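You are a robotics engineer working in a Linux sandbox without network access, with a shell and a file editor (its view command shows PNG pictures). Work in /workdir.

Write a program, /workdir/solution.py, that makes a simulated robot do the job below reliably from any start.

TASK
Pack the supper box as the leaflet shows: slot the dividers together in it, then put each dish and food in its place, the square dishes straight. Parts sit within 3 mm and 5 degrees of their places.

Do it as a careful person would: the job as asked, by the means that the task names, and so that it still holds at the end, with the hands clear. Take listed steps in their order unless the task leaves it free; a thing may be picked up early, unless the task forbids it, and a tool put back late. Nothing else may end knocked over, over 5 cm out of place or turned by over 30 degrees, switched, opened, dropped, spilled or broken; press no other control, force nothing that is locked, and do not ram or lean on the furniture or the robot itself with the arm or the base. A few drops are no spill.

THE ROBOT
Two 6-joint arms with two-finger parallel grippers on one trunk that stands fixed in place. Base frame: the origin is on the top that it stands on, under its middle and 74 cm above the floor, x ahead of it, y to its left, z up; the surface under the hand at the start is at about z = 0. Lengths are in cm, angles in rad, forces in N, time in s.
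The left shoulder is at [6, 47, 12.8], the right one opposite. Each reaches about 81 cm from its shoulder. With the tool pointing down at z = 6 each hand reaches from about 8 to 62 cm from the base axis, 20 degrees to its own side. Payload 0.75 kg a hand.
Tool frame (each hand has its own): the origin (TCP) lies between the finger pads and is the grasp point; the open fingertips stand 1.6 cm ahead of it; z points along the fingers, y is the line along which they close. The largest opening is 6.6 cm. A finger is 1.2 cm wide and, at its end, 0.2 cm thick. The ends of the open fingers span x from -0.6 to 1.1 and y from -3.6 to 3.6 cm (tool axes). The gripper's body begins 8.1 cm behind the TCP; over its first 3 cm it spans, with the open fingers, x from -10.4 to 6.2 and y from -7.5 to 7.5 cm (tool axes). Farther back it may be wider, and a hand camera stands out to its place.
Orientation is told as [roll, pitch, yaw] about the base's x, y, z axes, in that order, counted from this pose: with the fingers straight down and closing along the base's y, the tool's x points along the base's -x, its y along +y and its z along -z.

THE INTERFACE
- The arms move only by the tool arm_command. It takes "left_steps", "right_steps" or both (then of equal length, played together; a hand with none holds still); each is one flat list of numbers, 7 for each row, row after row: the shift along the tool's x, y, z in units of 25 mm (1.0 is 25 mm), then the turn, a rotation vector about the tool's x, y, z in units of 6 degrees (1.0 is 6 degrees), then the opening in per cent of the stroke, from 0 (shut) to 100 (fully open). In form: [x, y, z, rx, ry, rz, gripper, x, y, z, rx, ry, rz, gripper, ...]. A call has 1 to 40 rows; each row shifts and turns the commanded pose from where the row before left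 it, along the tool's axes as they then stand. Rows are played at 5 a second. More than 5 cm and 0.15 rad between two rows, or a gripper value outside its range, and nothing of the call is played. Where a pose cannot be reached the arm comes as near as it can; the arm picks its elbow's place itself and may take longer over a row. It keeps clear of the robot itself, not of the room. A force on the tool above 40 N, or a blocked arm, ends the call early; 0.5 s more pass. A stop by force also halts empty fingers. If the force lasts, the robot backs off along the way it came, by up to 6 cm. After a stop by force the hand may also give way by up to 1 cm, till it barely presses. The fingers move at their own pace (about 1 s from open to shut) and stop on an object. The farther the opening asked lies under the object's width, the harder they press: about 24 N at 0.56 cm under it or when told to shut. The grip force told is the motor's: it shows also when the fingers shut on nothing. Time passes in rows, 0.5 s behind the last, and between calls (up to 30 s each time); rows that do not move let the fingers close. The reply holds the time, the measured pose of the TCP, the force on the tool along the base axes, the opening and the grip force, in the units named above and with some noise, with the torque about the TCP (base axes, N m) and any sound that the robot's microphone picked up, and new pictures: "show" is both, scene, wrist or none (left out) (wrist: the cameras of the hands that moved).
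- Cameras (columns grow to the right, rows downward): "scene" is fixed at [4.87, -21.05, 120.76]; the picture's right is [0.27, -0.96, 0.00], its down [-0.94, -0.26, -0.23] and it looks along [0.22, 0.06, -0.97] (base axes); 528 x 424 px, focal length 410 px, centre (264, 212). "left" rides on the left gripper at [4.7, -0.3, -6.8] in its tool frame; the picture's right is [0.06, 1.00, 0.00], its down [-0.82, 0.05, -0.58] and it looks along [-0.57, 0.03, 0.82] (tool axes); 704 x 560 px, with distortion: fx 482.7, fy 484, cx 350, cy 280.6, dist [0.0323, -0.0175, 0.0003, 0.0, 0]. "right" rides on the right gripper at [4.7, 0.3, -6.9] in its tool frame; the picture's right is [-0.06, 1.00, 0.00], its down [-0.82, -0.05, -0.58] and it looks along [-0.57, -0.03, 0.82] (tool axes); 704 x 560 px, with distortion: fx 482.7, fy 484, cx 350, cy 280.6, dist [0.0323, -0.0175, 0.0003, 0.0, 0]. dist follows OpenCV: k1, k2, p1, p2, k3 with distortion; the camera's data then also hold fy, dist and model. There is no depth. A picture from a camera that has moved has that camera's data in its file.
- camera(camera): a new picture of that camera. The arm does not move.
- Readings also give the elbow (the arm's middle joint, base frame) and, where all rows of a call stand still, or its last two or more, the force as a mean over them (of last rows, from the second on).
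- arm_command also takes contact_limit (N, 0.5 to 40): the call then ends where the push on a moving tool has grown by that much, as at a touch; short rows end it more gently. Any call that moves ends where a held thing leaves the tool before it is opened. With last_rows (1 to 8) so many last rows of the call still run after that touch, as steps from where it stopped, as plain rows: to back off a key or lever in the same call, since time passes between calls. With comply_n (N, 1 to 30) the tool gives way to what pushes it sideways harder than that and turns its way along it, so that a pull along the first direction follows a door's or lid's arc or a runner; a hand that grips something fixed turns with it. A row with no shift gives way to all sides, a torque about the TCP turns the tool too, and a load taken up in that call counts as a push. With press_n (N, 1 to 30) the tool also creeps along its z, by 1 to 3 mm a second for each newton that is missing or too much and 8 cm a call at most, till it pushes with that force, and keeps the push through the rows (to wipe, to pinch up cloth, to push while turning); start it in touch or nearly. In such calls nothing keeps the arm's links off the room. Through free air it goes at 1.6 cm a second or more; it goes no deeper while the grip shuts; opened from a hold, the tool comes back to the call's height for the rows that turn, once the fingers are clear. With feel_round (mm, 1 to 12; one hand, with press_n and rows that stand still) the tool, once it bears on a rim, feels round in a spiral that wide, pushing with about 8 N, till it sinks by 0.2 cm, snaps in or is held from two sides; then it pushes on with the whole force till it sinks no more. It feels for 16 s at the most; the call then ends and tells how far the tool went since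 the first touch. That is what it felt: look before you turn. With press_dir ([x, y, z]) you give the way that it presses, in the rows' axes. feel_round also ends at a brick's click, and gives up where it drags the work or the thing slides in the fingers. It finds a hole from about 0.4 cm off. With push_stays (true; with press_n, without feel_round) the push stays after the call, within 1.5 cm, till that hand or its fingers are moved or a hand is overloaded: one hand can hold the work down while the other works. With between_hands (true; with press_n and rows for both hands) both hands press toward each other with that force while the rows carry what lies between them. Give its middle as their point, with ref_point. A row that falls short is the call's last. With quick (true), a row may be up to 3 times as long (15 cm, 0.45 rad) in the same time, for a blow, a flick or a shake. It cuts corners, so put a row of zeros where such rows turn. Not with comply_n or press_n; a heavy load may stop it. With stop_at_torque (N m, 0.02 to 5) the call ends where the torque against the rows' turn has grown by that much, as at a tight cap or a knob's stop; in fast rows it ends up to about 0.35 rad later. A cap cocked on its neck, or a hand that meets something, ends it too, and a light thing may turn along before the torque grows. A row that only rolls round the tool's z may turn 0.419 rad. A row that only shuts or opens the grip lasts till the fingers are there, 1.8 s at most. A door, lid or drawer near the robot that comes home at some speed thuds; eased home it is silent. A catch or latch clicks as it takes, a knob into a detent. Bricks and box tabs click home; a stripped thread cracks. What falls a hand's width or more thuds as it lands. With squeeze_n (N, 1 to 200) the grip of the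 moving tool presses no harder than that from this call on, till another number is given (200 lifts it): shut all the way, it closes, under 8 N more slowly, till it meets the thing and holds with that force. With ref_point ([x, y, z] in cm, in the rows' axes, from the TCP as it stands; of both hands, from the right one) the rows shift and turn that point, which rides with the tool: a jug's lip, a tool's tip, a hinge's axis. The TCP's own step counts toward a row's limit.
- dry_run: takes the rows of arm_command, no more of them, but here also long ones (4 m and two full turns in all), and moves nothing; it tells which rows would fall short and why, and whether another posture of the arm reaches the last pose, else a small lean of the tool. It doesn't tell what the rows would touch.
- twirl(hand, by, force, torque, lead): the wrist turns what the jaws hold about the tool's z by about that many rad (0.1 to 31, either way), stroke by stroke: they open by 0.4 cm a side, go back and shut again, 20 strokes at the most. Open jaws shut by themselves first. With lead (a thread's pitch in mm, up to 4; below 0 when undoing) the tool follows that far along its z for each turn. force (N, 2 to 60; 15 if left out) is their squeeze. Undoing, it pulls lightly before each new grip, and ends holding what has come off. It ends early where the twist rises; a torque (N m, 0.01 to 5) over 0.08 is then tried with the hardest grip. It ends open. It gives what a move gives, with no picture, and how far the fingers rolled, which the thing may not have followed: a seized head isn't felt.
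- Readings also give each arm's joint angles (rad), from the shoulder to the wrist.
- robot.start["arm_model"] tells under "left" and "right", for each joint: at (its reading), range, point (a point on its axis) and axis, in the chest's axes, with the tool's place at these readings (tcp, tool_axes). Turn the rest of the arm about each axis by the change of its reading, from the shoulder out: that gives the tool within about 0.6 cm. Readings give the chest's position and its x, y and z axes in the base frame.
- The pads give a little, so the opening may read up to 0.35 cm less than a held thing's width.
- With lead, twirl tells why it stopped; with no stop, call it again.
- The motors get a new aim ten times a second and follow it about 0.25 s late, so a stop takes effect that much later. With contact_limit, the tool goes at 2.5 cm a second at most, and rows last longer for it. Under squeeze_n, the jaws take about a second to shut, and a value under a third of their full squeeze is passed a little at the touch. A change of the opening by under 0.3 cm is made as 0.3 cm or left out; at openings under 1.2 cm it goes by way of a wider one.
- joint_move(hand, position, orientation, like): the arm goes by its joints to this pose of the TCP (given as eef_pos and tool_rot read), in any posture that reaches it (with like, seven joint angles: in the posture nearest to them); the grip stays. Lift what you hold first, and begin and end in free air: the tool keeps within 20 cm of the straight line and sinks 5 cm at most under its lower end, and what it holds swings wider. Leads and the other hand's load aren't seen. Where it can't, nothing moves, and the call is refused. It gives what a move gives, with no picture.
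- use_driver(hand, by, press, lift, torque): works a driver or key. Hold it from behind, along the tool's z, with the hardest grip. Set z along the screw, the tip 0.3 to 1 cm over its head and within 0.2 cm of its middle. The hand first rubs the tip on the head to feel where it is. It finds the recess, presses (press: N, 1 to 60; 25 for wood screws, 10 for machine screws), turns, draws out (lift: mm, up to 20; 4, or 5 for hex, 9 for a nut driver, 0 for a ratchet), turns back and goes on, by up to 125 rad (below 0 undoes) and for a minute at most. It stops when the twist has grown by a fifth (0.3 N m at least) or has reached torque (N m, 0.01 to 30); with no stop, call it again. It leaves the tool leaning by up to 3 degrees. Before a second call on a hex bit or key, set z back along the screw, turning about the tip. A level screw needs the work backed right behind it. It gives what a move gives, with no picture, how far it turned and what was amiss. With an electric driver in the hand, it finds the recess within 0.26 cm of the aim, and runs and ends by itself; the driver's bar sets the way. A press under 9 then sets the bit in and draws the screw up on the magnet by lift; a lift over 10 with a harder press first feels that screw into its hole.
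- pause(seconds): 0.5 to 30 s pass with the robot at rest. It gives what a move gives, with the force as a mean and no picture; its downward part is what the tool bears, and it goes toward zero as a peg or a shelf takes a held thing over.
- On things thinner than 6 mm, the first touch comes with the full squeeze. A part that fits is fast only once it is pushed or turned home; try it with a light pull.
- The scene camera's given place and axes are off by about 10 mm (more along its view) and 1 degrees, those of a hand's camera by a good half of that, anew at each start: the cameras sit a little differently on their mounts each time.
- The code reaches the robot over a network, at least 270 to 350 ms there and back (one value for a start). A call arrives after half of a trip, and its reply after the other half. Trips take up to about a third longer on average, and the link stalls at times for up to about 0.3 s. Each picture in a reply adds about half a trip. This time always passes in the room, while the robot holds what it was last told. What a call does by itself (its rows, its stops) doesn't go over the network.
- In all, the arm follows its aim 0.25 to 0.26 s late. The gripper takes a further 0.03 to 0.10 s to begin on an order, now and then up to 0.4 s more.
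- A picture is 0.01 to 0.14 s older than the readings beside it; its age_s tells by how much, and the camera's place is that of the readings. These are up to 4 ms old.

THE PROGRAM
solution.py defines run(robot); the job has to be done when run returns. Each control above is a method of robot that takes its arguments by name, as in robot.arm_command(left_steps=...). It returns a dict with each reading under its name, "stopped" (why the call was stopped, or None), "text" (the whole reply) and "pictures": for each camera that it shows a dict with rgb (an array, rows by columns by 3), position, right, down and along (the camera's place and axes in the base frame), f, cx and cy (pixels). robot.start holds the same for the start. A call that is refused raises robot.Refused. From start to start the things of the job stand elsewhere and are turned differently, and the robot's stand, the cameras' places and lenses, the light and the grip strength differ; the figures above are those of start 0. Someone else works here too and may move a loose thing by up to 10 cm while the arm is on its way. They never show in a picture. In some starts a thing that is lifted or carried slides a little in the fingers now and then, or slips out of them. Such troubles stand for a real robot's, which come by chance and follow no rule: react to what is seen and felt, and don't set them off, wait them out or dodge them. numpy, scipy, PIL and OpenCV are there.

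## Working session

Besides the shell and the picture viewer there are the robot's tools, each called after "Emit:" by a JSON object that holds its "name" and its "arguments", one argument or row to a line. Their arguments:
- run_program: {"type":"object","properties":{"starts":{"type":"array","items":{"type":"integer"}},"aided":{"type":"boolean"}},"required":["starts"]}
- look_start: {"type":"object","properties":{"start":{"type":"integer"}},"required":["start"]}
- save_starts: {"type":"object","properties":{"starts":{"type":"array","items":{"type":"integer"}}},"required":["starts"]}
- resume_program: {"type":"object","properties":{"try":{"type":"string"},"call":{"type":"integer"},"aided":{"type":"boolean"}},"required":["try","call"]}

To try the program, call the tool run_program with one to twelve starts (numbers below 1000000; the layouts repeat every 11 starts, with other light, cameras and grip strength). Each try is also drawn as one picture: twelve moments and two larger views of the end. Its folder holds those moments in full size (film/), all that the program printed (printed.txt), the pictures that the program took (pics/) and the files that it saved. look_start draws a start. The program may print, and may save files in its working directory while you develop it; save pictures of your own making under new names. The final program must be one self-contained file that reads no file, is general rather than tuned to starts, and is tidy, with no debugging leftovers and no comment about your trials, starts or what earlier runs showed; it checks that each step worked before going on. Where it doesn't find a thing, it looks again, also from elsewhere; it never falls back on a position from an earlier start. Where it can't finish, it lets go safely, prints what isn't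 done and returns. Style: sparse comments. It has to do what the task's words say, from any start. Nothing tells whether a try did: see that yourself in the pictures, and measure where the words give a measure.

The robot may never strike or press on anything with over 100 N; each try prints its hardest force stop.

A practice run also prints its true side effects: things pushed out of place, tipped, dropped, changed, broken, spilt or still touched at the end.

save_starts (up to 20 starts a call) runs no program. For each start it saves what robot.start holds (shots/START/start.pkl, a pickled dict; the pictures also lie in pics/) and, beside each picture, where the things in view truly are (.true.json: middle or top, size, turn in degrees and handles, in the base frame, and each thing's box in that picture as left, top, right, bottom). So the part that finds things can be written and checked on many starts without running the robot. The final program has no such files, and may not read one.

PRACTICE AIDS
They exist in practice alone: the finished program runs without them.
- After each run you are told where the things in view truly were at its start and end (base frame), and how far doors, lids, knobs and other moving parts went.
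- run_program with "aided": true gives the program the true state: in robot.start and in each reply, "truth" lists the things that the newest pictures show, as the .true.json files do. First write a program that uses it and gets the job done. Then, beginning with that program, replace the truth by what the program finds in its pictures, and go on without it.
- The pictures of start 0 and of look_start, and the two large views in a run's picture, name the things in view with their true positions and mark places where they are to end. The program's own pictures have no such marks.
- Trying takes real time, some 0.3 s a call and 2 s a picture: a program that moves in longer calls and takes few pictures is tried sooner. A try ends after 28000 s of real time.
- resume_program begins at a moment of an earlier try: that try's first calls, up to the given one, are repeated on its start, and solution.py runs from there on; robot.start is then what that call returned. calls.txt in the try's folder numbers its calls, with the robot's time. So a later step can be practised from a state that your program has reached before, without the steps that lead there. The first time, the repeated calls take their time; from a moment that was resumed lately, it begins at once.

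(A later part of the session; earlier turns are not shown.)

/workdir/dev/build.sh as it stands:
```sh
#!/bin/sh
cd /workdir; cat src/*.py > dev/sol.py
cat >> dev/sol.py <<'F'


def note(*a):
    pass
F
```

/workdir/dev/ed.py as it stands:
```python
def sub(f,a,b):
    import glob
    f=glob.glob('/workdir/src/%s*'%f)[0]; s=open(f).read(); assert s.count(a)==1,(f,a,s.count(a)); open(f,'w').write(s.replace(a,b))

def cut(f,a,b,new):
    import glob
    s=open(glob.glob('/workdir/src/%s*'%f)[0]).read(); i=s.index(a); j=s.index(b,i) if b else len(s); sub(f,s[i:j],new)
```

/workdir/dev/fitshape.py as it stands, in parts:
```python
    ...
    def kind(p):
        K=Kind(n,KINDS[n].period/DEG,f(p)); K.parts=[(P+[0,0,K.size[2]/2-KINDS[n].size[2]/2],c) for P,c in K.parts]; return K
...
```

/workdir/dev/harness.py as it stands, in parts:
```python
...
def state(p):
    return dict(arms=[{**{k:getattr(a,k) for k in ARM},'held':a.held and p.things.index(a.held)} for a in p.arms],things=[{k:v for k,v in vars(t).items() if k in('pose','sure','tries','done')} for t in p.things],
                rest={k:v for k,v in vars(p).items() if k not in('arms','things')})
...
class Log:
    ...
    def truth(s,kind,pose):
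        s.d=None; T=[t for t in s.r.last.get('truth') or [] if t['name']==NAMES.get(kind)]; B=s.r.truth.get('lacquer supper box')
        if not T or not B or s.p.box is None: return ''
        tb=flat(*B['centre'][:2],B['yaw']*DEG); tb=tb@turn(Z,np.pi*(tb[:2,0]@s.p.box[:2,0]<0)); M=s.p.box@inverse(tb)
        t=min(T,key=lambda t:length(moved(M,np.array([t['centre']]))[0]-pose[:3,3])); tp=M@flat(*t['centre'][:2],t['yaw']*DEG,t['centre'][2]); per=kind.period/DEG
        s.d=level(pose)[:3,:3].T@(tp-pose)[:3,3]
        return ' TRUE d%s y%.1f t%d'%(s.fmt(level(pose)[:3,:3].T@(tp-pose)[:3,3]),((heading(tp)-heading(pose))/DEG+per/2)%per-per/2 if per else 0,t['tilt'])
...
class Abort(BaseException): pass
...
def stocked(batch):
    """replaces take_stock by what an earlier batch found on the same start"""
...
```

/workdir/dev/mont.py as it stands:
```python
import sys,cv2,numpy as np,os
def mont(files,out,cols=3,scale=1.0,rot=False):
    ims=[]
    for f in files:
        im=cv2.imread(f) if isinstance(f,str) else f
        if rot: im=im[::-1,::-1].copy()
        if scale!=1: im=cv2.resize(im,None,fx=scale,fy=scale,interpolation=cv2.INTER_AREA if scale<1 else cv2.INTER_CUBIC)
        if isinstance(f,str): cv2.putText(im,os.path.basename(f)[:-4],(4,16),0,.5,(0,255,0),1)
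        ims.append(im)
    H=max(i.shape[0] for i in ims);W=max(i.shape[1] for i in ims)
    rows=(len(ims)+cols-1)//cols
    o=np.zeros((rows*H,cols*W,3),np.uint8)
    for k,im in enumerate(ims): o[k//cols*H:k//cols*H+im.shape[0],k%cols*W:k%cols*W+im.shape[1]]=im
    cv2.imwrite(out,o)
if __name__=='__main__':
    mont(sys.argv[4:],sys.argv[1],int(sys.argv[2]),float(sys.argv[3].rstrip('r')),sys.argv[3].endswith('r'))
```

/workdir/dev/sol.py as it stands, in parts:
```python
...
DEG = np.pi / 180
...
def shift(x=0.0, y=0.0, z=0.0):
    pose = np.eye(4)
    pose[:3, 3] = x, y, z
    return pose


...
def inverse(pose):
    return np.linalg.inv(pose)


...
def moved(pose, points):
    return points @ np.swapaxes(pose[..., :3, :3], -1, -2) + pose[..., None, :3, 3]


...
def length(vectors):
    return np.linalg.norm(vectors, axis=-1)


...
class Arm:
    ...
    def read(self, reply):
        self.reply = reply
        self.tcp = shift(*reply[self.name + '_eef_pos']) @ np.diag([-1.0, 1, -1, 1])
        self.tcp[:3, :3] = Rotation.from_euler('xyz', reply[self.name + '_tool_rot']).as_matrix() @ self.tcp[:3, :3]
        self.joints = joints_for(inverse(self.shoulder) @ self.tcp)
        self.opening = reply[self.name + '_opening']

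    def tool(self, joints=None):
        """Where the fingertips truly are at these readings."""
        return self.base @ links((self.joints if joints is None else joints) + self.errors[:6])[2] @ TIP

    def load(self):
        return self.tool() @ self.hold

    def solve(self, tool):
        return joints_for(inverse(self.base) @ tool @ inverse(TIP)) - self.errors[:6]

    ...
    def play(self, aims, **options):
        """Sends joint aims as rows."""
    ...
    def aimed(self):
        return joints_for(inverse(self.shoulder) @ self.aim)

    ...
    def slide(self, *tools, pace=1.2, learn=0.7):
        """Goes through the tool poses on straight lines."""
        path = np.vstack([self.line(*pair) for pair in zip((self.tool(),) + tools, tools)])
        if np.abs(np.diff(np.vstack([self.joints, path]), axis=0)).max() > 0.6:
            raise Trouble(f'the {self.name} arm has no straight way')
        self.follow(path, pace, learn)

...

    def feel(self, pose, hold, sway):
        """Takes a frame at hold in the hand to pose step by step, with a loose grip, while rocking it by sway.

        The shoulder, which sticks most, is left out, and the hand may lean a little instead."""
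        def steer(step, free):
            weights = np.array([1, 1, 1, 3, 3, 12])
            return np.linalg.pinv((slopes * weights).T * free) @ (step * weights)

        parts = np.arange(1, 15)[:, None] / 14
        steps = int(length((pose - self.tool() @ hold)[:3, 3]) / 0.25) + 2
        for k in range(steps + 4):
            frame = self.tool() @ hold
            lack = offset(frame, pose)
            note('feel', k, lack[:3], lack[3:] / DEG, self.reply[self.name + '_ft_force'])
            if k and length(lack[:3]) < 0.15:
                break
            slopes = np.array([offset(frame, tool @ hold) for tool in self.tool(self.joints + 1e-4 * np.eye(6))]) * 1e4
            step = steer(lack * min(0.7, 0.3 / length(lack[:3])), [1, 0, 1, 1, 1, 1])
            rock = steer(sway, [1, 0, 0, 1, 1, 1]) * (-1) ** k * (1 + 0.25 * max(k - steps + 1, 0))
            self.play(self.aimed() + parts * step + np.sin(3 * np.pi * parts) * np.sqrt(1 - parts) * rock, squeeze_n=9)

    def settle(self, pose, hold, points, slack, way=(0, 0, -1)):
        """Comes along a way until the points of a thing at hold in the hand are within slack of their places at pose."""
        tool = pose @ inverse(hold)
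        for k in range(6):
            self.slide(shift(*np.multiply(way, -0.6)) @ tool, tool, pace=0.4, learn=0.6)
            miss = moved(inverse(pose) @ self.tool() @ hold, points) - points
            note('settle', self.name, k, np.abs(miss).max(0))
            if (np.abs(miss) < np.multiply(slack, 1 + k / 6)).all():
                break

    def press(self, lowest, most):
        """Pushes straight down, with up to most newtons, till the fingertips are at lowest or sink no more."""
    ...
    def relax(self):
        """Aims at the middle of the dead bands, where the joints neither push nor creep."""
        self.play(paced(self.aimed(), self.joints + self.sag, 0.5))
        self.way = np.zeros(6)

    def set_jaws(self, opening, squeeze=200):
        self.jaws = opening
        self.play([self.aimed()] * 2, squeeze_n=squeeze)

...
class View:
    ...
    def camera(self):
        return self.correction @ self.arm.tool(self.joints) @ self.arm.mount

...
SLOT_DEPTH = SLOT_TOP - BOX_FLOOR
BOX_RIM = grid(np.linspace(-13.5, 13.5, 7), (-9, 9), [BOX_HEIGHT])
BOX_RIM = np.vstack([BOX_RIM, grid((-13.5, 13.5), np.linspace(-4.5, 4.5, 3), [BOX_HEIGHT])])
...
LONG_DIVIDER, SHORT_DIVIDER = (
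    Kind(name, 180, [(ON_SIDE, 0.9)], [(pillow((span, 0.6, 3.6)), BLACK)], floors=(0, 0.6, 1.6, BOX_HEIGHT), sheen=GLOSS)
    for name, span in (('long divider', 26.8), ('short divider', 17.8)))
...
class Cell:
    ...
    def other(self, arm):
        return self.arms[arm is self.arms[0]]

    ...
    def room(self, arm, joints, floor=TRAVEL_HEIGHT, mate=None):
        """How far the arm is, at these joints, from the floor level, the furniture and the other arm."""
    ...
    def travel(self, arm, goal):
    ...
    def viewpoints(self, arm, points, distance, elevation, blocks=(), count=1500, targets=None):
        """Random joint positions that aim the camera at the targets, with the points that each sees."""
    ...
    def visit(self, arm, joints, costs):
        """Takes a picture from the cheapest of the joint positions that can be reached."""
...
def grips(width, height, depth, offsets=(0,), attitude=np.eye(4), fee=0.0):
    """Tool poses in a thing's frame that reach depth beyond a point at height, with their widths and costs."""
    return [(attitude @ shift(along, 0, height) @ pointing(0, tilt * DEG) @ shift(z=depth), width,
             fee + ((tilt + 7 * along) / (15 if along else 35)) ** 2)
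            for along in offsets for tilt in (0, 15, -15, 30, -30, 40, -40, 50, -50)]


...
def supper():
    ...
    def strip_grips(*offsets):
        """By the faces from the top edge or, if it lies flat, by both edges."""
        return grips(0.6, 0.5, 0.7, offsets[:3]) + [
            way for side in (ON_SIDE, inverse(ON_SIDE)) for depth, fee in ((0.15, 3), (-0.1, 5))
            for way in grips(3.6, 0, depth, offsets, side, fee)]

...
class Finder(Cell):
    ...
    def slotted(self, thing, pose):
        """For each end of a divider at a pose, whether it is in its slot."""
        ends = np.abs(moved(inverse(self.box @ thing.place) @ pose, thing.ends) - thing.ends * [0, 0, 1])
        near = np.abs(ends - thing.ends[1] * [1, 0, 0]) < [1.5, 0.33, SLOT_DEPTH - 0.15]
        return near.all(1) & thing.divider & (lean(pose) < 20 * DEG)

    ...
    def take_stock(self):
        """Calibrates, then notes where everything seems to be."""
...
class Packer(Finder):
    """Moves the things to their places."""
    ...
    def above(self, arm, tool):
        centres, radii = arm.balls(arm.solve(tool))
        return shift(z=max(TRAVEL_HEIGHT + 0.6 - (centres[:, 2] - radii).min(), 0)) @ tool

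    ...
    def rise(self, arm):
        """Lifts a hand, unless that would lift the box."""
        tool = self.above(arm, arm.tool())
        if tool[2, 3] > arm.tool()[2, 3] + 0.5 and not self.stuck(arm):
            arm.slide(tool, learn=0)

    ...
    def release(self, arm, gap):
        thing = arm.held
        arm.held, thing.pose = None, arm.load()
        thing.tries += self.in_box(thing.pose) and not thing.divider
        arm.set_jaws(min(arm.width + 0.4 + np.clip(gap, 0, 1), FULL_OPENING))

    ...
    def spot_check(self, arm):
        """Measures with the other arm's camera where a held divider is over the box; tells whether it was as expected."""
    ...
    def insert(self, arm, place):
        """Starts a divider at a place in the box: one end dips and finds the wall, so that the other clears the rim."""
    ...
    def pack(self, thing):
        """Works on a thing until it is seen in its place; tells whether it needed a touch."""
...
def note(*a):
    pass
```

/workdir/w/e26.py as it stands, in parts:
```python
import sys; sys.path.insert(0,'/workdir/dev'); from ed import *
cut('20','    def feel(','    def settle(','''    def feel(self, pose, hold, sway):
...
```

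```bash
cd /workdir; mkdir -p w/src_041; cp src/*.py w/src_041/; cat > w/e27.py <<'F'
import sys; sys.path.insert(0,'/workdir/dev')
from ed import *
cut('20','    def feel(self','    def settle(','''    def trim(self, pose, hold, points, slack):
        """Brings the points of a thing at hold in the hand within slack of their places at pose, in free air.

        The wrist moves in uneven steps, so this takes some tries. The shoulder, which sticks most, is left out."""
        def misses(joints):
            return ((moved(inverse(pose) @ self.tool(joints) @ hold, points) - points) / slack).reshape(*joints.shape[:-1], -1)

        ease = np.array([1, 0, 0.3, 1, 1, 1]) * 0.5 * DEG
        for k in range(30):
            errors = misses(self.joints)
            note('trim', k, errors.reshape(-1, 3) * slack)
            if np.abs(errors).max() < 1 + k / 40:
                return True
            slopes = (misses(self.joints + 0.01 * np.diag(ease)) - errors) * 100
            step = -0.6 * ease * np.linalg.solve(slopes @ slopes.T + np.eye(6), slopes @ errors)
            self.play([self.aimed() + step] * 2)
        return False

''')
F
python3 w/e27.py; sh dev/build.sh; cat > solution.py <<'F'
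import sys; sys.path.insert(0,'/workdir/dev'); import harness, sol
from sol import *
def drops(self, arm, place, n=4):
    thing=arm.held; note=sol.note
    hover = place @ shift(z=SLOT_DEPTH + 0.65)
    points=np.vstack([thing.ends,[0,0,1.8]]); slack=np.array([[.04,.04,.25]]*2+[[9,.12,9]])
    self.travel(arm, arm.solve(self.above(arm, shift(z=1) @ self.box @ hover @ inverse(arm.hold))))
    def ends(tag): note('ends', tag, moved(inverse(self.box@place) @ arm.load(), thing.ends) - [0, 0, SLOT_DEPTH / 2], self.box)
    for rep in range(n):
        if not rep: arm.relax(); self.spot_check(arm)
        arm.settle(self.box @ hover, arm.hold, thing.ends, [0.15, 0.2, 0.2])
        arm.relax()
        for k in range(2):
            arm.trim(self.box @ hover, arm.hold, points, slack*(1 if k else 2))
            if not k: self.spot_check(arm)
        ends('before')
        arm.set_jaws(1.3)
        arm.hold=inverse(arm.tool())@shift(z=-0.7)@arm.load()
        self.spot_check(arm); ends('after')
        arm.set_jaws(0)
        arm.slide(shift(z=2)@arm.tool(),pace=.5,learn=0); arm.relax()
        self.spot_check(arm); ends('lifted')
    raise harness.Abort()
Packer.insert=drops
def body(p):
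    p.take_stock()
    for t in p.things[:1]: p.pack(t)
def run(robot):
    harness.stocked('039'); harness.go(robot,body=body,troubles=0,calls=300)
F
```

```text
(no output)
```

Emit:
{"name": "run_program", "arguments": {
  "starts": [55,62,65,63],
  "aided": true
}}

```text
start 55: the program ran to its end; ended at 32 s after 16 calls; force stops 0; side effects: sb rack is still touched; picture: runs/045_start55/film.png
truly, at the start (base frame, cm): lacquer supper box middle [37.7, -15.2, 2.2], turned -67.0 degrees; long divider middle [43.3, 18.2, 2.4], turned -99.0 degrees; short divider middle [34.5, 19.6, 2.4], turned -99.0 degrees; short divider middle [38.9, 18.9, 2.4], turned -99.0 degrees; little blue bowl middle [11.2, 3.5, 1.3], turned -157.0 degrees; square white dish middle [3.3, 16.6, 0.9], turned 41.0 degrees; square green dish middle [17.5, 17.6, 0.9], turned -172.0 degrees; simmered radish round middle [49.9, -35.9, 1.6], turned -104.0 degrees; grilled salmon piece middle [47.9, -42.1, 1.2], turned 10.0 degrees; rolled omelette slice middle [29.3, -63.6, 1.2], turned 1.0 degrees; moulded rice cake middle [20.5, -58.0, 1.9], turned 84.0 degrees; lidded soy pot middle [35.1, -45.0, 3.7], turned 158.0 degrees; pink bean sweet middle [42.5, -61.2, 1.6], turned -164.0 degrees; divider rack middle [38.9, 18.9, 0.8], turned -99.0 degrees; food board middle [32.4, -46.0, 0.6], turned -90.0 degrees; leaflet middle [65.6, -13.1, 13.3], turned -90.0 degrees
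truly, at the end (base frame, cm): lacquer supper box middle [37.7, -15.2, 2.2], turned -67.0 degrees; long divider middle [43.2, 18.3, 2.4], turned -99.0 degrees; short divider middle [34.3, 19.6, 2.4], turned -99.0 degrees; short divider middle [38.7, 19.0, 2.4], turned -99.0 degrees; little blue bowl middle [11.2, 3.5, 1.3], turned -157.0 degrees; square white dish middle [3.3, 16.6, 0.9], turned 41.0 degrees; square green dish middle [17.5, 17.6, 0.9], turned -172.0 degrees; simmered radish round middle [49.9, -35.9, 1.6], turned -104.0 degrees; grilled salmon piece middle [47.9, -42.1, 1.2], turned 10.0 degrees; rolled omelette slice middle [29.3, -63.6, 1.2], turned 1.0 degrees; moulded rice cake middle [20.5, -58.0, 1.9], turned 84.0 degrees; lidded soy pot middle [35.1, -45.0, 3.7], turned 158.0 degrees; pink bean sweet middle [42.5, -61.2, 1.6], turned -164.0 degrees; divider rack middle [38.7, 19.0, 0.8], turned -99.0 degrees; food board middle [32.4, -46.0, 0.6], turned -90.0 degrees; rice seasoning jar middle [67.7, 35.0, 4.8], turned -96.0 degrees
Packing the long divider: the long divider was not gripped well.

start 62: the program ran to its end; ended at 398 s after 213 calls; force stops 0; side effects: none; picture: runs/045_start62/film.png
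truly, at the start (base frame, cm): lacquer supper box middle [27.9, -10.2, 2.2], turned 74.0 degrees; long divider middle [50.3, 25.3, 2.4], turned -87.0 degrees; short divider middle [41.3, 24.8, 2.4], turned -87.0 degrees; short divider middle [45.8, 25.0, 2.4], turned -87.0 degrees; little blue bowl middle [50.1, -12.8, 1.3], turned -24.0 degrees; square white dish middle [67.9, 17.5, 0.9], turned 19.0 degrees; square green dish middle [14.1, 22.5, 0.9], turned 81.0 degrees; simmered radish round middle [26.1, -32.9, 1.6], turned -70.0 degrees; grilled salmon piece middle [54.5, -28.5, 1.2], turned 172.0 degrees; rolled omelette slice middle [33.8, -52.1, 2.4], turned 4.0 degrees; moulded rice cake middle [25.0, -51.9, 1.9], turned 127.0 degrees; lidded soy pot middle [51.4, -45.7, 2.5], turned -42.0 degrees; pink bean sweet middle [49.1, -36.5, 1.6], turned 12.0 degrees; food board middle [37.4, -41.0, 0.6], turned -90.0 degrees; divider rack middle [45.8, 25.0, 0.8], turned -87.0 degrees; leaflet middle [68.1, -11.1, 13.3], turned -89.0 degrees
truly, at the end (base frame, cm): lacquer supper box middle [27.5, -9.7, 2.2], turned 74.0 degrees; long divider middle [27.6, -9.7, 5.6], turned -106.0 degrees; short divider middle [41.7, 24.8, 2.4], turned -87.0 degrees; short divider middle [46.2, 25.1, 2.4], turned -87.0 degrees; little blue bowl middle [50.1, -12.8, 1.3], turned -24.0 degrees; square white dish middle [67.9, 17.5, 0.9], turned 19.0 degrees; square green dish middle [14.1, 22.5, 0.9], turned 81.0 degrees; simmered radish round middle [26.1, -32.9, 1.6], turned -70.0 degrees; grilled salmon piece middle [54.5, -28.5, 1.2], turned 172.0 degrees; rolled omelette slice middle [33.8, -52.1, 2.4], turned 4.0 degrees; moulded rice cake middle [25.0, -51.9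, 1.9], turned 127.0 degrees; lidded soy pot middle [51.4, -45.7, 2.5], turned -42.0 degrees; pink bean sweet middle [49.1, -36.5, 1.6], turned 12.0 degrees; food board middle [37.4, -41.0, 0.6], turned -90.0 degrees; leaflet middle [68.1, -11.1, 13.3], turned -89.0 degrees; divider rack middle [46.0, 25.0, 0.8], turned -87.0 degrees

start 65: the program ran to its end; ended at 157 s after 69 calls; force stops 0; side effects: sb long is still touched; picture: runs/045_start65/film.png
truly, at the start (base frame, cm): lacquer supper box middle [31.5, -14.6, 2.2], turned -32.0 degrees; long divider middle [43.3, 16.6, 2.4], turned -105.0 degrees; short divider middle [34.6, 18.9, 2.4], turned -105.0 degrees; short divider middle [38.9, 17.8, 2.4], turned -105.0 degrees; little blue bowl middle [20.8, 6.9, 1.3], turned 92.0 degrees; square white dish middle [14.1, 25.8, 0.9], turned 133.0 degrees; square green dish middle [61.6, 13.2, 0.9], turned 110.0 degrees; simmered radish round middle [53.8, -39.3, 1.6], turned 3.0 degrees; grilled salmon piece middle [53.1, -19.1, 1.2], turned 175.0 degrees; rolled omelette slice middle [24.3, -34.1, 1.2], turned 177.0 degrees; moulded rice cake middle [29.8, -49.8, 3.1], turned -72.0 degrees; lidded soy pot middle [37.6, -45.6, 3.7], turned -126.0 degrees; pink bean sweet middle [23.8, -41.0, 1.6], turned -24.0 degrees; food board middle [38.0, -47.0, 0.6], turned -90.0 degrees; divider rack middle [38.9, 17.8, 0.8], turned -105.0 degrees; leaflet middle [67.9, -17.6, 13.3], turned -87.0 degrees
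truly, at the end (base frame, cm): lacquer supper box middle [31.2, -14.9, 5.2], turned -31.0 degrees; long divider middle [31.3, -14.8, 8.7], turned -31.0 degrees; short divider middle [34.7, 18.9, 2.4], turned -105.0 degrees; short divider middle [39.0, 17.7, 2.4], turned -105.0 degrees; little blue bowl middle [20.8, 6.9, 1.3], turned 92.0 degrees; square white dish middle [14.1, 25.8, 0.9], turned 133.0 degrees; square green dish middle [61.6, 13.2, 0.9], turned 110.0 degrees; simmered radish round middle [53.8, -39.3, 1.6], turned 3.0 degrees; grilled salmon piece middle [53.1, -19.1, 1.2], turned 175.0 degrees; rolled omelette slice middle [24.3, -34.1, 1.2], turned 177.0 degrees; moulded rice cake middle [29.8, -49.8, 3.1], turned -72.0 degrees; lidded soy pot middle [37.6, -45.6, 3.7], turned -126.0 degrees; pink bean sweet middle [23.8, -41.0, 1.6], turned -24.0 degrees; divider rack middle [39.0, 17.7, 0.8], turned -105.0 degrees; food board middle [38.0, -47.0, 0.6], turned -90.0 degrees; leaflet middle [67.9, -17.6, 13.3], turned -87.0 degrees
Packing the long divider: the box was not where it had been.

start 63: the program ran to its end; ended at 122 s after 63 calls; force stops 0; side effects: sb long is still touched; picture: runs/045_start63/film.png
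truly, at the start (base frame, cm): lacquer supper box middle [23.1, 7.2, 2.2], turned -7.0 degrees; long divider middle [51.1, 29.6, 2.4], turned -89.0 degrees; short divider middle [42.1, 29.5, 2.4], turned -89.0 degrees; short divider middle [46.6, 29.6, 2.4], turned -89.0 degrees; little blue bowl middle [30.1, 25.1, 1.3], turned 2.0 degrees; square white dish middle [15.8, 30.5, 0.9], turned -146.0 degrees; square green dish middle [23.5, 40.2, 0.9], turned -71.0 degrees; grilled salmon piece middle [49.0, -6.1, 1.2], turned -166.0 degrees; rolled omelette slice middle [20.4, -15.7, 1.2], turned -51.0 degrees; moulded rice cake middle [39.8, -17.9, 3.1], turned 25.0 degrees; lidded soy pot middle [38.7, -28.6, 3.7], turned 100.0 degrees; pink bean sweet middle [20.0, -36.3, 1.6], turned -29.0 degrees; food board middle [32.4, -26.0, 0.6], turned -90.0 degrees; divider rack middle [46.6, 29.6, 0.8], turned -89.0 degrees; leaflet middle [66.0, 7.0, 13.3], turned -90.0 degrees
truly, at the end (base frame, cm): lacquer supper box middle [23.0, 7.1, 4.2], turned -7.0 degrees; long divider middle [23.1, 7.2, 7.7], turned 173.0 degrees; short divider middle [42.1, 29.5, 2.4], turned -89.0 degrees; short divider middle [46.6, 29.6, 2.4], turned -89.0 degrees; little blue bowl middle [30.1, 25.1, 1.3], turned 2.0 degrees; square white dish middle [15.8, 30.5, 0.9], turned -146.0 degrees; square green dish middle [23.5, 40.2, 0.9], turned -71.0 degrees; simmered radish round middle [45.3, -29.5, 1.6], turned 108.0 degrees; grilled salmon piece middle [49.0, -6.1, 1.2], turned -166.0 degrees; rolled omelette slice middle [20.4, -15.7, 1.2], turned -51.0 degrees; moulded rice cake middle [39.8, -17.9, 3.1], turned 25.0 degrees; lidded soy pot middle [38.7, -28.6, 3.7], turned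 100.0 degrees; pink bean sweet middle [20.0, -36.3, 1.6], turned -29.0 degrees; food board middle [32.4, -26.0, 0.6], turned -90.0 degrees; divider rack middle [46.6, 29.6, 0.8], turned -89.0 degrees; leaflet middle [66.0, 7.0, 13.3], turned -90.0 degrees
Packing the long divider: the box was not where it had been.
```

```bash
cd /workdir; for r in runs/045_*; do echo == $r; grep -E " (ends|PRINT|watch|CRASH) " $r/log.txt | awk '{$2="";$3="";print}' | sed 's/long divider//' | cut -c1-150; done
```

```text
== runs/045_start55
16   PRINT Packing the : the long divider was not gripped well.
== runs/045_start62
24   watch  0.74 True <27.13 -9.92 9.52 y-104.3 t1.2> [-0.48 -0.09 0.01] [-0.02 0.17 0.1 ] TRUE d[ 0.35 -0.03 -0.02] y-0.1 t1
34   watch  0.78 True <27.48 -10.20 6.49 y-105.4 t0.4> [ 0.1 0.05 -0.02] [-0.03 -0.28 -0.03] TRUE d[ 0.22 -0.07 0.01] y0.1 t0
53   ends before [[-13.46 0.02 0.72] [ 13.34 0.01 0.67]] <27.42 -10.10 0.00 y74.9 t0.0>
59   watch  0.95 True <27.53 -10.00 5.62 y-105.3 t0.5> [-0.17 -0.02 -0.51] [-0.05 -0.2 -0.2 ] TRUE d[ 0.03 -0.12 -0.02] y0.1 t1
59   ends after [[-13.52 0.1 -0.46] [ 13.28 0.05 -0.31]] <27.38 -10.08 0.00 y74.6 t0.0>
66   watch  0.83 True <27.53 -9.99 5.61 y-105.8 t1.5> [ 0.62 0.51 -0.02] [ 0.18 -1.76 0.06] TRUE d[ 0.09 -0.02 -0.01] y0.3 t1
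66   ends lifted [[-13.51 0.15 -0.5 ] [ 13.29 -0.01 -0.28]] <27.16 -9.38 0.00 y74.4 t0.0>
78   watch  0.81 True <27.19 -9.39 5.66 y-105.5 t0.3> [-0.08 -0.06 -1.13] [ 0.1 -0.18 0.15] TRUE d[-0.1 -0.05 1.14] y-0.1 t1
108   ends before [[-13.47 -0.02 0.43] [ 13.32 0.01 0.64]] <27.16 -9.64 0.00 y74.6 t0.0>
113   watch  0.95 True <27.28 -9.60 5.53 y-105.5 t0.3> [-0.13 0.04 -0.65] [-0.06 0.63 -0.12] TRUE d[ 0.04 -0.01 0.07] y0.1 t1
113   ends after [[-13.46 0.13 -0.51] [ 13.34 0.08 -0.42]] <27.08 -9.62 0.00 y74.5 t0.0>
120   watch  0.55 False <27.31 -9.62 8.99 y-105.5 t0.3> [-0.24 0.23 0.63] [-0.05 1.52 0.35] TRUE d[ 0.03 -0.13 -3.39] y-0.0 t1
120   ends lifted [[-13.45 0.23 2.97] [ 13.35 0.24 3. ]] <27.10 -9.65 0.00 y74.4 t0.0>
131   watch  0.95 True <27.14 -9.69 5.62 y-105.7 t0.1> [ 0.11 0.16 -0.91] [ 0.02 -0.2 -0.3 ] TRUE d[-0.06 0.05 -0.02] y0.1 t1
150   ends before [[-13.34 0.03 0.51] [ 13.46 0.03 0.82]] <27.12 -9.63 0.00 y74.5 t0.0>
155   watch  0.97 True <27.14 -9.55 5.56 y-105.4 t1.0> [-0.15 -0.06 -0.33] [0.04 0.59 0.05] TRUE d[0.05 0.1 0.04] y-0.1 t1
155   ends after [[-13.47 -0.06 -0.48] [ 13.33 -0.02 -0.4 ]] <27.09 -9.67 0.00 y74.5 t0.0>
162   watch  0.70 False <27.05 -9.59 5.66 y-104.7 t1.3> [ 0.39 0.42 -1.4 ] [0.03 0.11 1.67] TRUE d[ 0.04 0.15 -0.06] y-0.8 t1
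162   ends lifted [[-13.48 -0.28 -0.17] [ 13.31 0.1 -0.5 ]] <27.07 -9.61 0.00 y74.5 t0.0>
173   watch  0.95 True <27.09 -9.59 5.62 y-105.5 t0.2> [-0.05 -0.1 -1.1 ] [-0.06 0.04 0.09] TRUE d[-0. 0.08 -0.02] y0.0 t1
201   ends before [[-13.44 -0.04 0.43] [ 13.36 0.01 0.71]] <27.08 -9.63 0.00 y74.5 t0.0>
206   watch  0.96 True <27.17 -9.60 5.51 y-105.4 t0.2> [-0.14 0.14 -0.56] [-0.11 0.74 0.24] TRUE d[0.03 0.02 0.09] y-0.1 t1
206   ends after [[-13.45 0.06 -0.51] [ 13.35 0.08 -0.46]] <27.03 -9.62 0.00 y74.6 t0.0>
213   watch  0.96 True <27.11 -9.60 5.53 y-105.4 t0.4> [ 0.18 0.19 -1.92] [-0.05 0.01 0.16] TRUE d[0.01 0.03 0.07] y-0.0 t1
213   ends lifted [[-13.44 0.05 -0.5 ] [ 13.36 0.07 -0.44]] <27.11 -9.64 0.00 y74.5 t0.0>
== runs/045_start63
24   watch  0.99 True <23.14 7.74 9.41 y174.6 t0.7> [ 0.09 -0.12 0.05] [-0.1 -0.12 0.03] TRUE d[ 0.03 0.17 -0.01] y0.9 t1
34   watch  0.99 True <23.31 7.13 6.70 y173.7 t0.2> [-0.01 0.04 -0.01] [-0.08 -0.17 0.01] TRUE d[ 0.1 0.08 -0. ] y0.9 t0
37   ends before [[-13.42 -0.02 0.71] [ 13.38 0.04 0.72]] <23.31 7.20 0.00 y-6.5 t0.0>
42   watch  0.97 True <23.37 7.24 5.63 y173.7 t0.5> [ 0. -0.04 -0.43] [-0.22 0.26 0.3 ] TRUE d[0.04 0.14 0.07] y0.9 t2
42   ends after [[-13.46 -0.09 -0.33] [ 13.34 -0.03 -0.42]] <23.28 7.16 0.00 y-6.4 t0.0>
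49   watch  0.97 True <23.31 7.22 5.66 y173.8 t0.9> [-0.02 0.18 -1.05] [-0.12 -0.18 0.03] TRUE d[0.02 0.06 1.14] y-0.2 t0
49   ends lifted [[-13.42 -0.14 -0.32] [ 13.38 -0.04 -0.36]] <23.24 7.33 0.00 y-6.6 t0.0>
63   PRINT Packing the : the box was not where it had been.
== runs/045_start65
23   watch  0.94 True <31.34 -15.16 9.25 y-33.7 t1.0> [ 0.13 0.06 -0.39] [ 0.03 -0.31 -0.62] TRUE d[-0.1 0.05 -0.15] y-0.7 t1
31   watch  0.98 True <31.69 -14.71 6.68 y-32.5 t0.4> [-0.1 -0.01 -0.09] [0.06 0.02 0.09] TRUE d[ 0.13 -0.01 0.02] y0.1 t1
35   ends before [[-13.37 -0.04 0.73] [ 13.43 -0.04 0.79]] <31.82 -14.70 0.00 y147.6 t0.0>
40   watch  0.77 True <31.74 -14.61 5.73 y-32.3 t1.4> [-0.2 0.04 -0.57] [0.21 1.71 0.11] TRUE d[ 0.06 0.06 -0.03] y-0.1 t1
40   ends after [[-13.55 -0.01 0.05] [ 13.24 0.05 -0.59]] <31.85 -14.71 0.00 y147.6 t0.0>
47   watch  0.95 True <31.86 -14.63 5.83 y-32.6 t0.6> [ 0.28 -0.01 -0.94] [-0.01 -1.88 -0.65] TRUE d[0.07 0.06 0.97] y0.2 t1
47   ends lifted [[-13.45 0.12 -0.03] [ 13.34 0.03 -0.31]] <31.66 -14.56 0.00 y148.7 t0.0>
69   PRINT Packing the : the box was not where it had been.
```

```bash
cd /workdir; python3 dev/mont.py w/a.jpg 1 1 runs/045_start62/ov/024_watch.jpg runs/045_start62/ov/034_watch.jpg runs/045_start65/ov/031_watch.jpg; cat runs/045_start55/log.txt | cut -c1-220; grep trim runs/045_start62/log.txt | head -28 | cut -c1-110
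```

```text
0 t0 r0 calibrated <37.49 -15.10 0.00 y113.2 t0.0>
0 t0 r0 step long divider
5 t10 r7 examine long divider 0.98 <43.06 18.31 2.38 y-98.5 t0.7> TRUE d[ 0. -0.09 0.02] y-0.3 t0
5 t10 r7 step long divider
5 t10 r7 miss long divider [-28.51 18.29 -0.02] [ -0.7 0.21 -31.72] 0
5 t10 r7 choose long divider 3.10 9.38 left 40.00 [ 0.45 0. -0.04] 0.60
8 t20 r11 swing left [-0.07 -0.44 -0.04 0.71 -0.42 -0.58] [0.07 0.74 0.4 0.02 0.03 0.05]
10 t23 r13 take long divider 0.62 1.00 <43.11 18.29 2.37 y-98.5 t0.3> [ 0.01 0.05 -0.01 0.02 0. 0. ] TRUE d[-0.01 -0.14 0.03] y-0.3 t0
11 t25 r14 settle left 0 [0.08 0.03 0.02]
15 t31 r17 gripped 2.27 0.60 [ 0.25 -0.18 0.24 0.01 0. -0.01]
16 t32 r18 PRINT Packing the long divider: the long divider was not gripped well.
16 t32 r18 ABORT 
27 t62 r43 trim 0 [[-0.04 0.1 -0.08] [-0.04 0.17 -0.1 ] [-0.04 0.15 -0.09]]
28 t63 r44 trim 1 [[-0.03 0.1 -0.06] [-0.03 0.17 -0.08] [-0.03 0.15 -0.07]]
29 t65 r45 trim 2 [[-0.04 -0. -0.17] [-0.04 0.12 -0.25] [-0.03 0.08 -0.21]]
30 t66 r46 trim 3 [[-0.04 0.02 -0.17] [-0.04 0.01 -0.24] [-0.03 0.03 -0.21]]
34 t74 r54 trim 0 [[ 0.11 0.07 -0.22] [ 0.11 0.04 -0.1 ] [ 0.09 0.07 -0.16]]
35 t76 r55 trim 1 [[ 0.1 0.08 -0.22] [ 0.1 0.03 -0.1 ] [ 0.08 0.07 -0.16]]
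36 t77 r56 trim 2 [[-0.02 -0.06 -0.08] [-0.02 -0.17 -0.16] [-0.01 -0.06 -0.12]]
37 t78 r56 trim 3 [[-0.02 -0.09 -0.07] [-0.02 -0.15 -0.15] [-0.01 -0.06 -0.11]]
38 t79 r58 trim 4 [[-0.01 -0.08 -0.07] [-0.01 -0.14 -0.11] [-0.01 -0.05 -0.09]]
39 t81 r58 trim 5 [[ 0.08 -0.06 -0.25] [ 0.08 0.08 -0.14] [ 0.06 0.04 -0.2 ]]
40 t82 r59 trim 6 [[ 0.07 -0.08 -0.24] [ 0.07 0.07 -0.13] [ 0.05 0.03 -0.19]]
41 t83 r60 trim 7 [[ 0.07 -0.07 -0.23] [ 0.07 0.08 -0.12] [ 0.05 0.04 -0.18]]
42 t85 r61 trim 8 [[-0.05 -0.08 -0.03] [-0.05 -0.2 -0.13] [-0.04 -0.08 -0.08]]
43 t86 r62 trim 9 [[-0.06 -0.07 -0.02] [-0.06 -0.16 -0.12] [-0.05 -0.06 -0.07]]
44 t87 r63 trim 10 [[-0.05 -0.06 -0.01] [-0.05 -0.14 -0.11] [-0.04 -0.05 -0.06]]
45 t88 r64 trim 11 [[ 0.04 0.19 -0.04] [ 0.04 0.11 0.08] [ 0.03 0.16 0.02]]
46 t90 r65 trim 12 [[0.03 0.13 0. ] [0.03 0.11 0.12] [0.02 0.15 0.06]]
47 t91 r66 trim 13 [[0.05 0.13 0.03] [0.05 0.11 0.15] [0.03 0.14 0.09]]
48 t92 r67 trim 14 [[ 0. 0.08 -0.11] [ 0. 0.04 -0.04] [-0. 0.09 -0.08]]
49 t93 r68 trim 15 [[ 0.02 -0.04 -0.12] [ 0.02 0.07 -0.01] [ 0. 0.06 -0.07]]
50 t94 r69 trim 16 [[ 0.02 -0.04 -0.12] [ 0.02 0.07 -0.01] [ 0. 0.06 -0.07]]
51 t96 r70 trim 17 [[-0.1 -0.09 0.02] [-0.1 -0.12 -0.06] [-0.09 -0.04 -0.02]]
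52 t97 r71 trim 18 [[-0.06 -0.03 0.03] [-0.06 -0.05 -0.01] [-0.06 0.02 0.01]]
53 t98 r72 trim 19 [[-0.06 0.02 0.07] [-0.06 0.01 0.02] [-0.05 0.06 0.05]]
70 t143 r105 trim 0 [[ 0.03 -0.01 -0.11] [ 0.03 -0.2 -0.24] [ 0.04 -0.1 -0.17]]
71 t144 r106 trim 1 [[ 0.03 -0.04 -0.09] [ 0.02 -0.17 -0.22] [ 0.04 -0.1 -0.15]]
72 t145 r107 trim 2 [[ 0.02 -0.03 -0.08] [ 0.02 -0.16 -0.21] [ 0.04 -0.09 -0.14]]
73 t146 r108 trim 3 [[ 0.01 -0.02 -0.07] [ 0.01 -0.1 -0.18] [ 0.02 -0.05 -0.12]]
```

View /workdir/w/a.jpg

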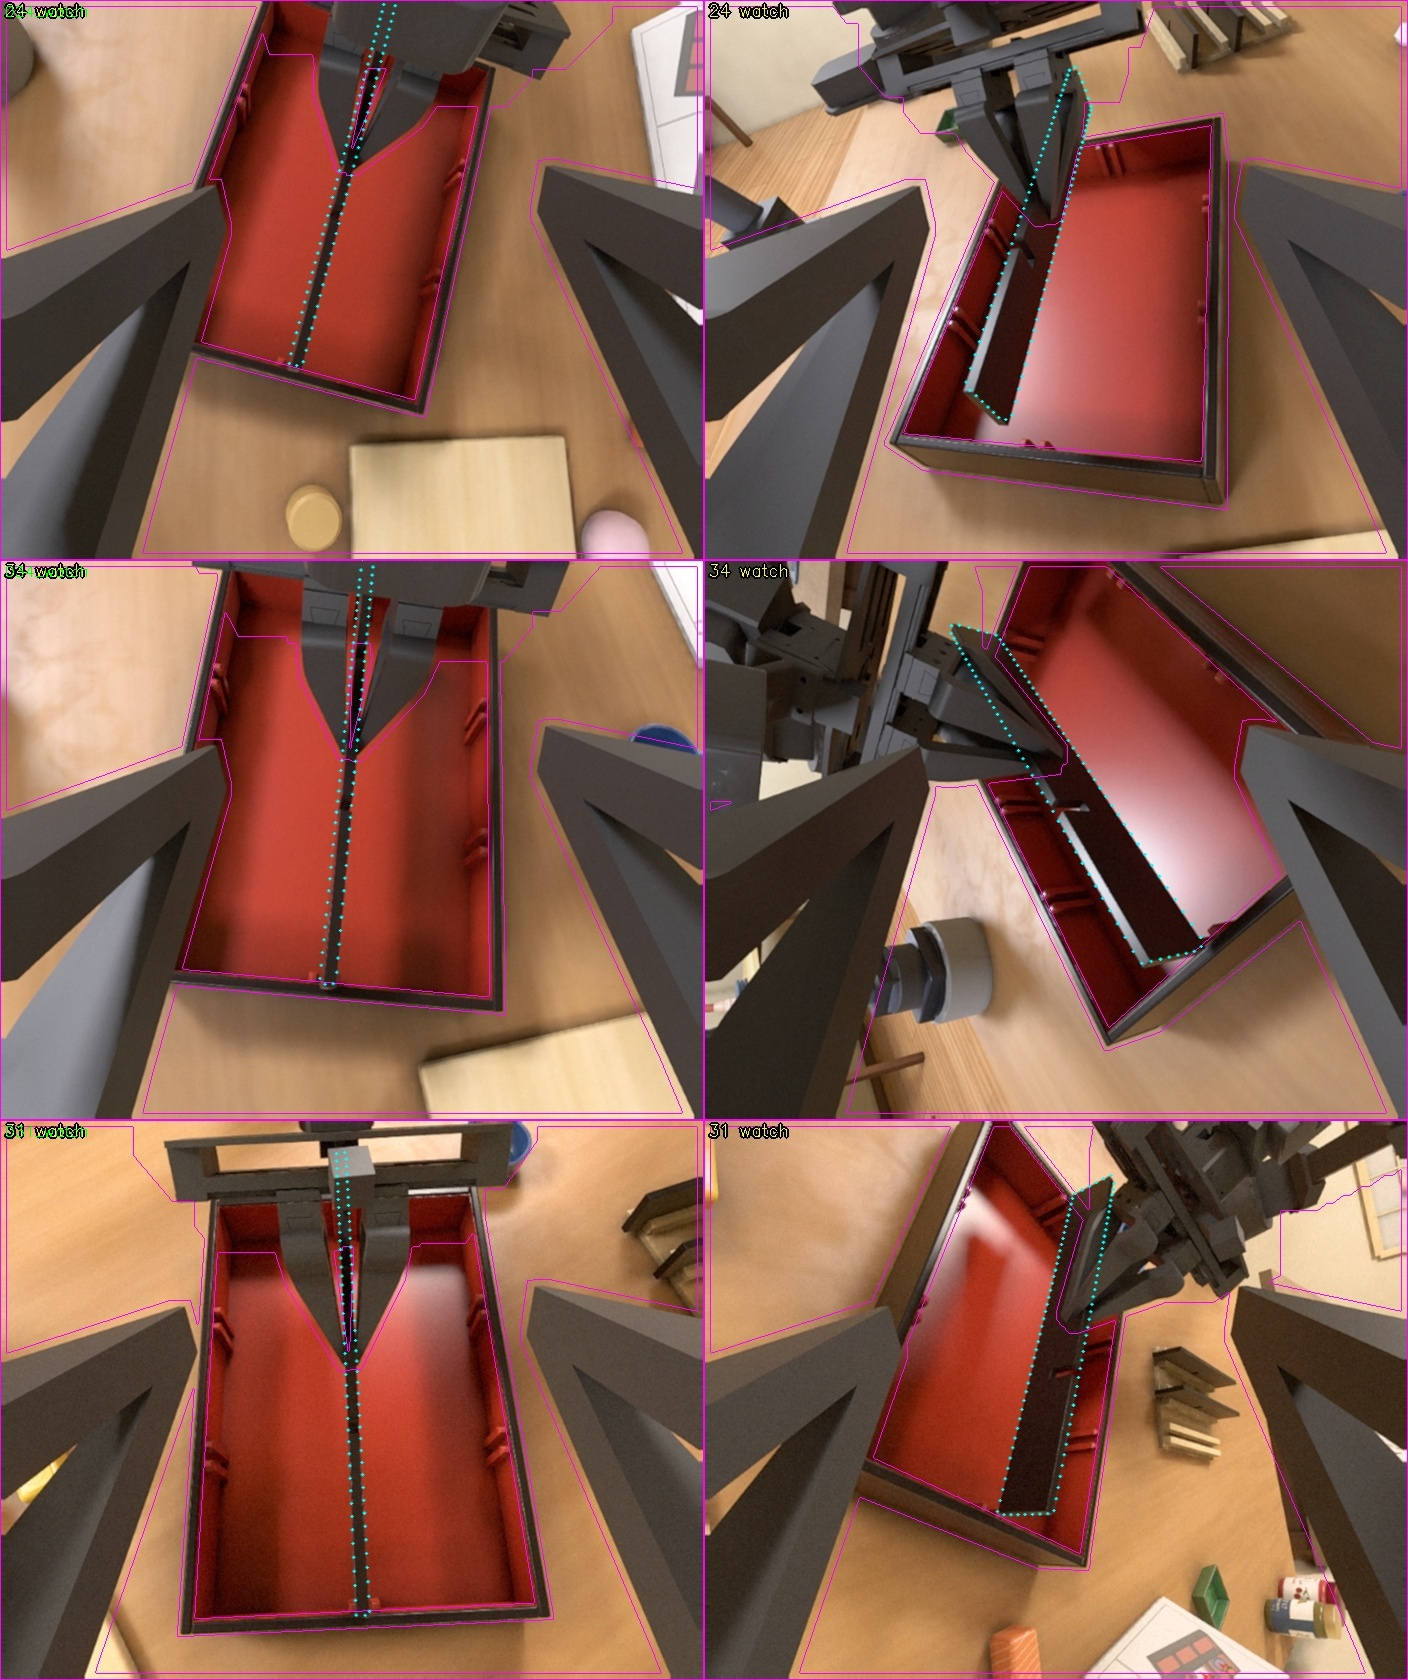

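```bash
cd /workdir; cat > w/z1.py <<'F'
import cv2,numpy as np
a=cv2.imread('runs/045_start62/ov/024_watch.jpg'); b=cv2.imread('runs/045_start62/ov/034_watch.jpg'); c=cv2.imread('runs/045_start65/ov/031_watch.jpg')
def z(im,x,y,r=45): return cv2.resize(np.uint8(255*(im[y-r:y+r,x-r:x+r]/255)**.6),None,fx=5,fy=5,interpolation=cv2.INTER_CUBIC)
cv2.imwrite('w/a.jpg',np.vstack([np.hstack([z(a,297,360),z(b,328,420),z(c,362,490)]),np.hstack([z(a,990,400),z(b,1175,390),z(c,1025,385)])]))
F
python3 w/z1.py; grep -E "anchor" runs/045_start62/log.txt | head -4 | cut -c1-150; grep -E "anchor" runs/045_start65/log.txt | head -4| cut -c1-150; grep -E "anchor" runs/045_start63/log.txt | head -6| cut -c1-150
```

```text
24 t56 r37 anchor 0.97 145 [ 0.01 -0.01 0.01] [ 0. 0.1 -0.03]
24 t56 r37 anchor 0.90 184 [-0.09 -0.09 0.08] [0.02 0.26 0.06]
34 t74 r53 anchor 0.95 135 [-0.01 0.09 0. ] [0.01 0.18 0.15]
34 t74 r53 anchor 0.84 134 [-0.03 -0.04 0.1 ] [-0.17 0.26 0.3 ]
23 t59 r40 anchor 0.96 226 [-0.02 -0.02 0.05] [ 0.05 -0.05 0.01]
23 t59 r40 anchor 0.96 115 [ 0. 0.06 -0.01] [0.11 0.08 0.04]
31 t74 r53 anchor 0.96 209 [-0.03 -0.05 0.04] [0.07 0.04 0.01]
31 t74 r53 anchor 0.90 155 [-0.03 0.03 0.02] [ 0.3 -0.04 -0.06]
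24 t55 r35 anchor 0.96 157 [0.03 0.01 0.01] [ 0.15 -0.06 -0.07]
24 t55 r35 anchor 0.98 119 [-0.02 -0.04 0.01] [-0.01 0.06 -0.03]
34 t71 r50 anchor 0.98 153 [0.02 0.01 0.02] [0.13 0.02 0.06]
34 t71 r50 anchor 0.98 185 [-0.02 0.07 0.01] [ 0.07 0.06 -0.01]
42 t84 r60 anchor 0.96 136 [-0.02 -0.03 0.03] [0.07 0.07 0.02]
42 t84 r60 anchor 0.98 185 [-0.03 -0.06 0.02] [-0.02 0.09 -0.01]
```

View /workdir/w/a.jpg

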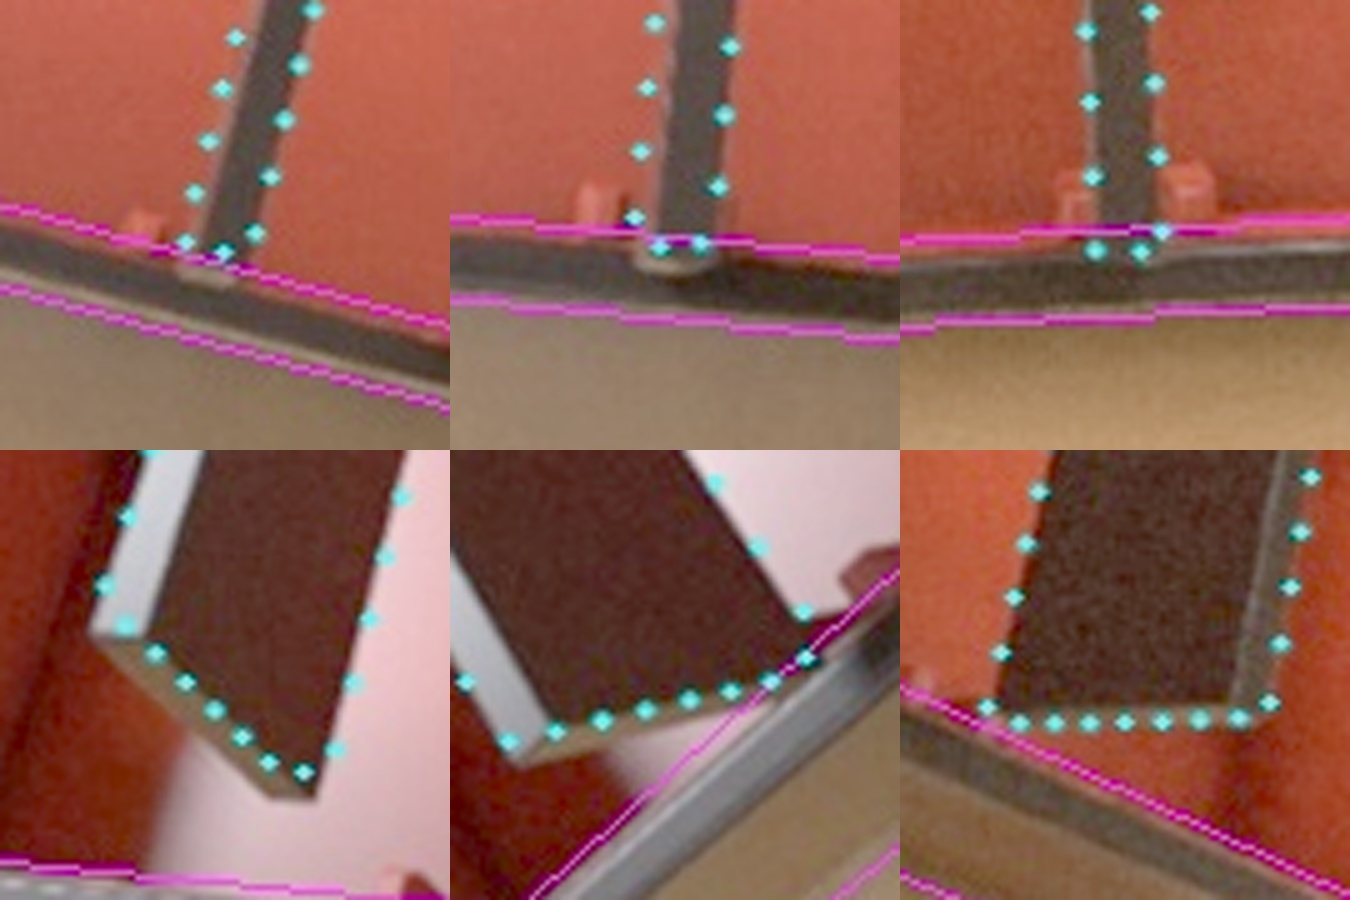

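```bash
cd /workdir; cat > solution.py <<'F'
import sys; sys.path.insert(0,'/workdir/dev'); import harness, sol, pickle
from sol import *
def drops(self, arm, place):
    thing=arm.held; note=sol.note; helper=self.other(arm); kind=thing.kind
    hover = place @ shift(z=SLOT_DEPTH + 0.65)
    points=np.vstack([thing.ends,[0,0,1.8]]); slack=np.array([[.04,.04,.25]]*2+[[9,.12,9]])
    self.travel(arm, arm.solve(self.above(arm, shift(z=1) @ self.box @ hover @ inverse(arm.hold))))
    def ends(tag): note('ends', tag, moved(inverse(self.box@place) @ arm.load(), thing.ends) - [0, 0, SLOT_DEPTH / 2], self.box)
    def many(tag,n):
        pts=np.vstack([moved(arm.load(), kind.hull), moved(self.box, BOX_RIM)])
        J,C,S=self.viewpoints(helper,pts,(17,36),(25,90),self.furniture,12000)
        ok=S.mean(1)>.5; J,C,S=J[ok],C[ok],S[ok]; ok=self.room(helper,J)>.5; J,C,S=J[ok],C[ok],S[ok]
        E=moved(inverse(arm.load()),C[:,:3,3]); phi=np.degrees(np.arctan2(E[:,1],E[:,2])); half=kind.size[0]/2
        note('cands',len(J),np.histogram(phi,np.arange(-70,71,20))[0],np.histogram(phi[np.abs(E[:,0])<half],np.arange(-70,71,20))[0])
        for want in (-55,-38,-22,0,22,38,55)[:n]:
            cost=np.abs(phi-want)/5+np.maximum(np.abs(E[:,0])-half+3,0)*.5+8*(1-S.mean(1))+self.random.uniform(0,1.5,len(J))+.08*length(E)
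            v=self.visit(helper,J,cost)
            if v:
                arm.read(helper.reply); note('data',tag,kind,arm.load(),moved(inverse(arm.load()),v.camera[None,:3,3])[0])
                pickle.dump(dict(state=harness.state(self),tag=tag,place=place,load=arm.load(),arm=arm.name),open('ck/d%d.pk'%note.r.n,'wb'))
    arm.relax(); self.spot_check(arm)
    arm.settle(self.box @ hover, arm.hold, thing.ends, [0.15, 0.2, 0.2])
    arm.relax()
    arm.trim(self.box @ hover, arm.hold, points, slack*2)
    self.spot_check(arm)
    arm.trim(self.box @ hover, arm.hold, points, slack*2)
    many('hover',7)
    d=note.truth(kind,arm.load()); note('cheat',note.d)
    if note.d is not None and abs(note.d[0])>.08: arm.hold=arm.hold@shift(note.d[0]*.8)
    arm.trim(self.box @ hover, arm.hold, points, slack)
    ends('before')
    arm.set_jaws(1.3)
    arm.hold=inverse(arm.tool())@shift(z=-1.0)@arm.load()
    self.spot_check(arm); ends('after')
    many('after',7)
    if not self.slotted(thing,arm.load()).all(): raise harness.Abort()
    arm.set_jaws(0)
    arm.press(arm.tool()[2, 3] - (arm.load() - thing.place)[2, 3] + (1.5 if kind is SHORT_DIVIDER else -.3), 22)
    arm.relax(); self.release(arm, 1); self.rise(arm)
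Packer.insert=drops
def body(p):
    p.take_stock()
    for t in p.things[:3]: p.pack(t)
def run(robot):
    harness.stocked('039'); harness.go(robot,body=body,troubles=2,calls=450)
F
python3 - <<'F'
import sys; sys.path.insert(0,'/workdir/dev')
from ed import *
sub('70','grips(0.6, 0.5, 0.7, offsets[:3])','grips(0.6, 0.7, 0.7, offsets[:3])')
F
sh dev/build.sh; df -h /workdir | tail -1; du -sh runs
```

```text
/dev/vda        252G   15G   68G  18% /
12G	runs
```

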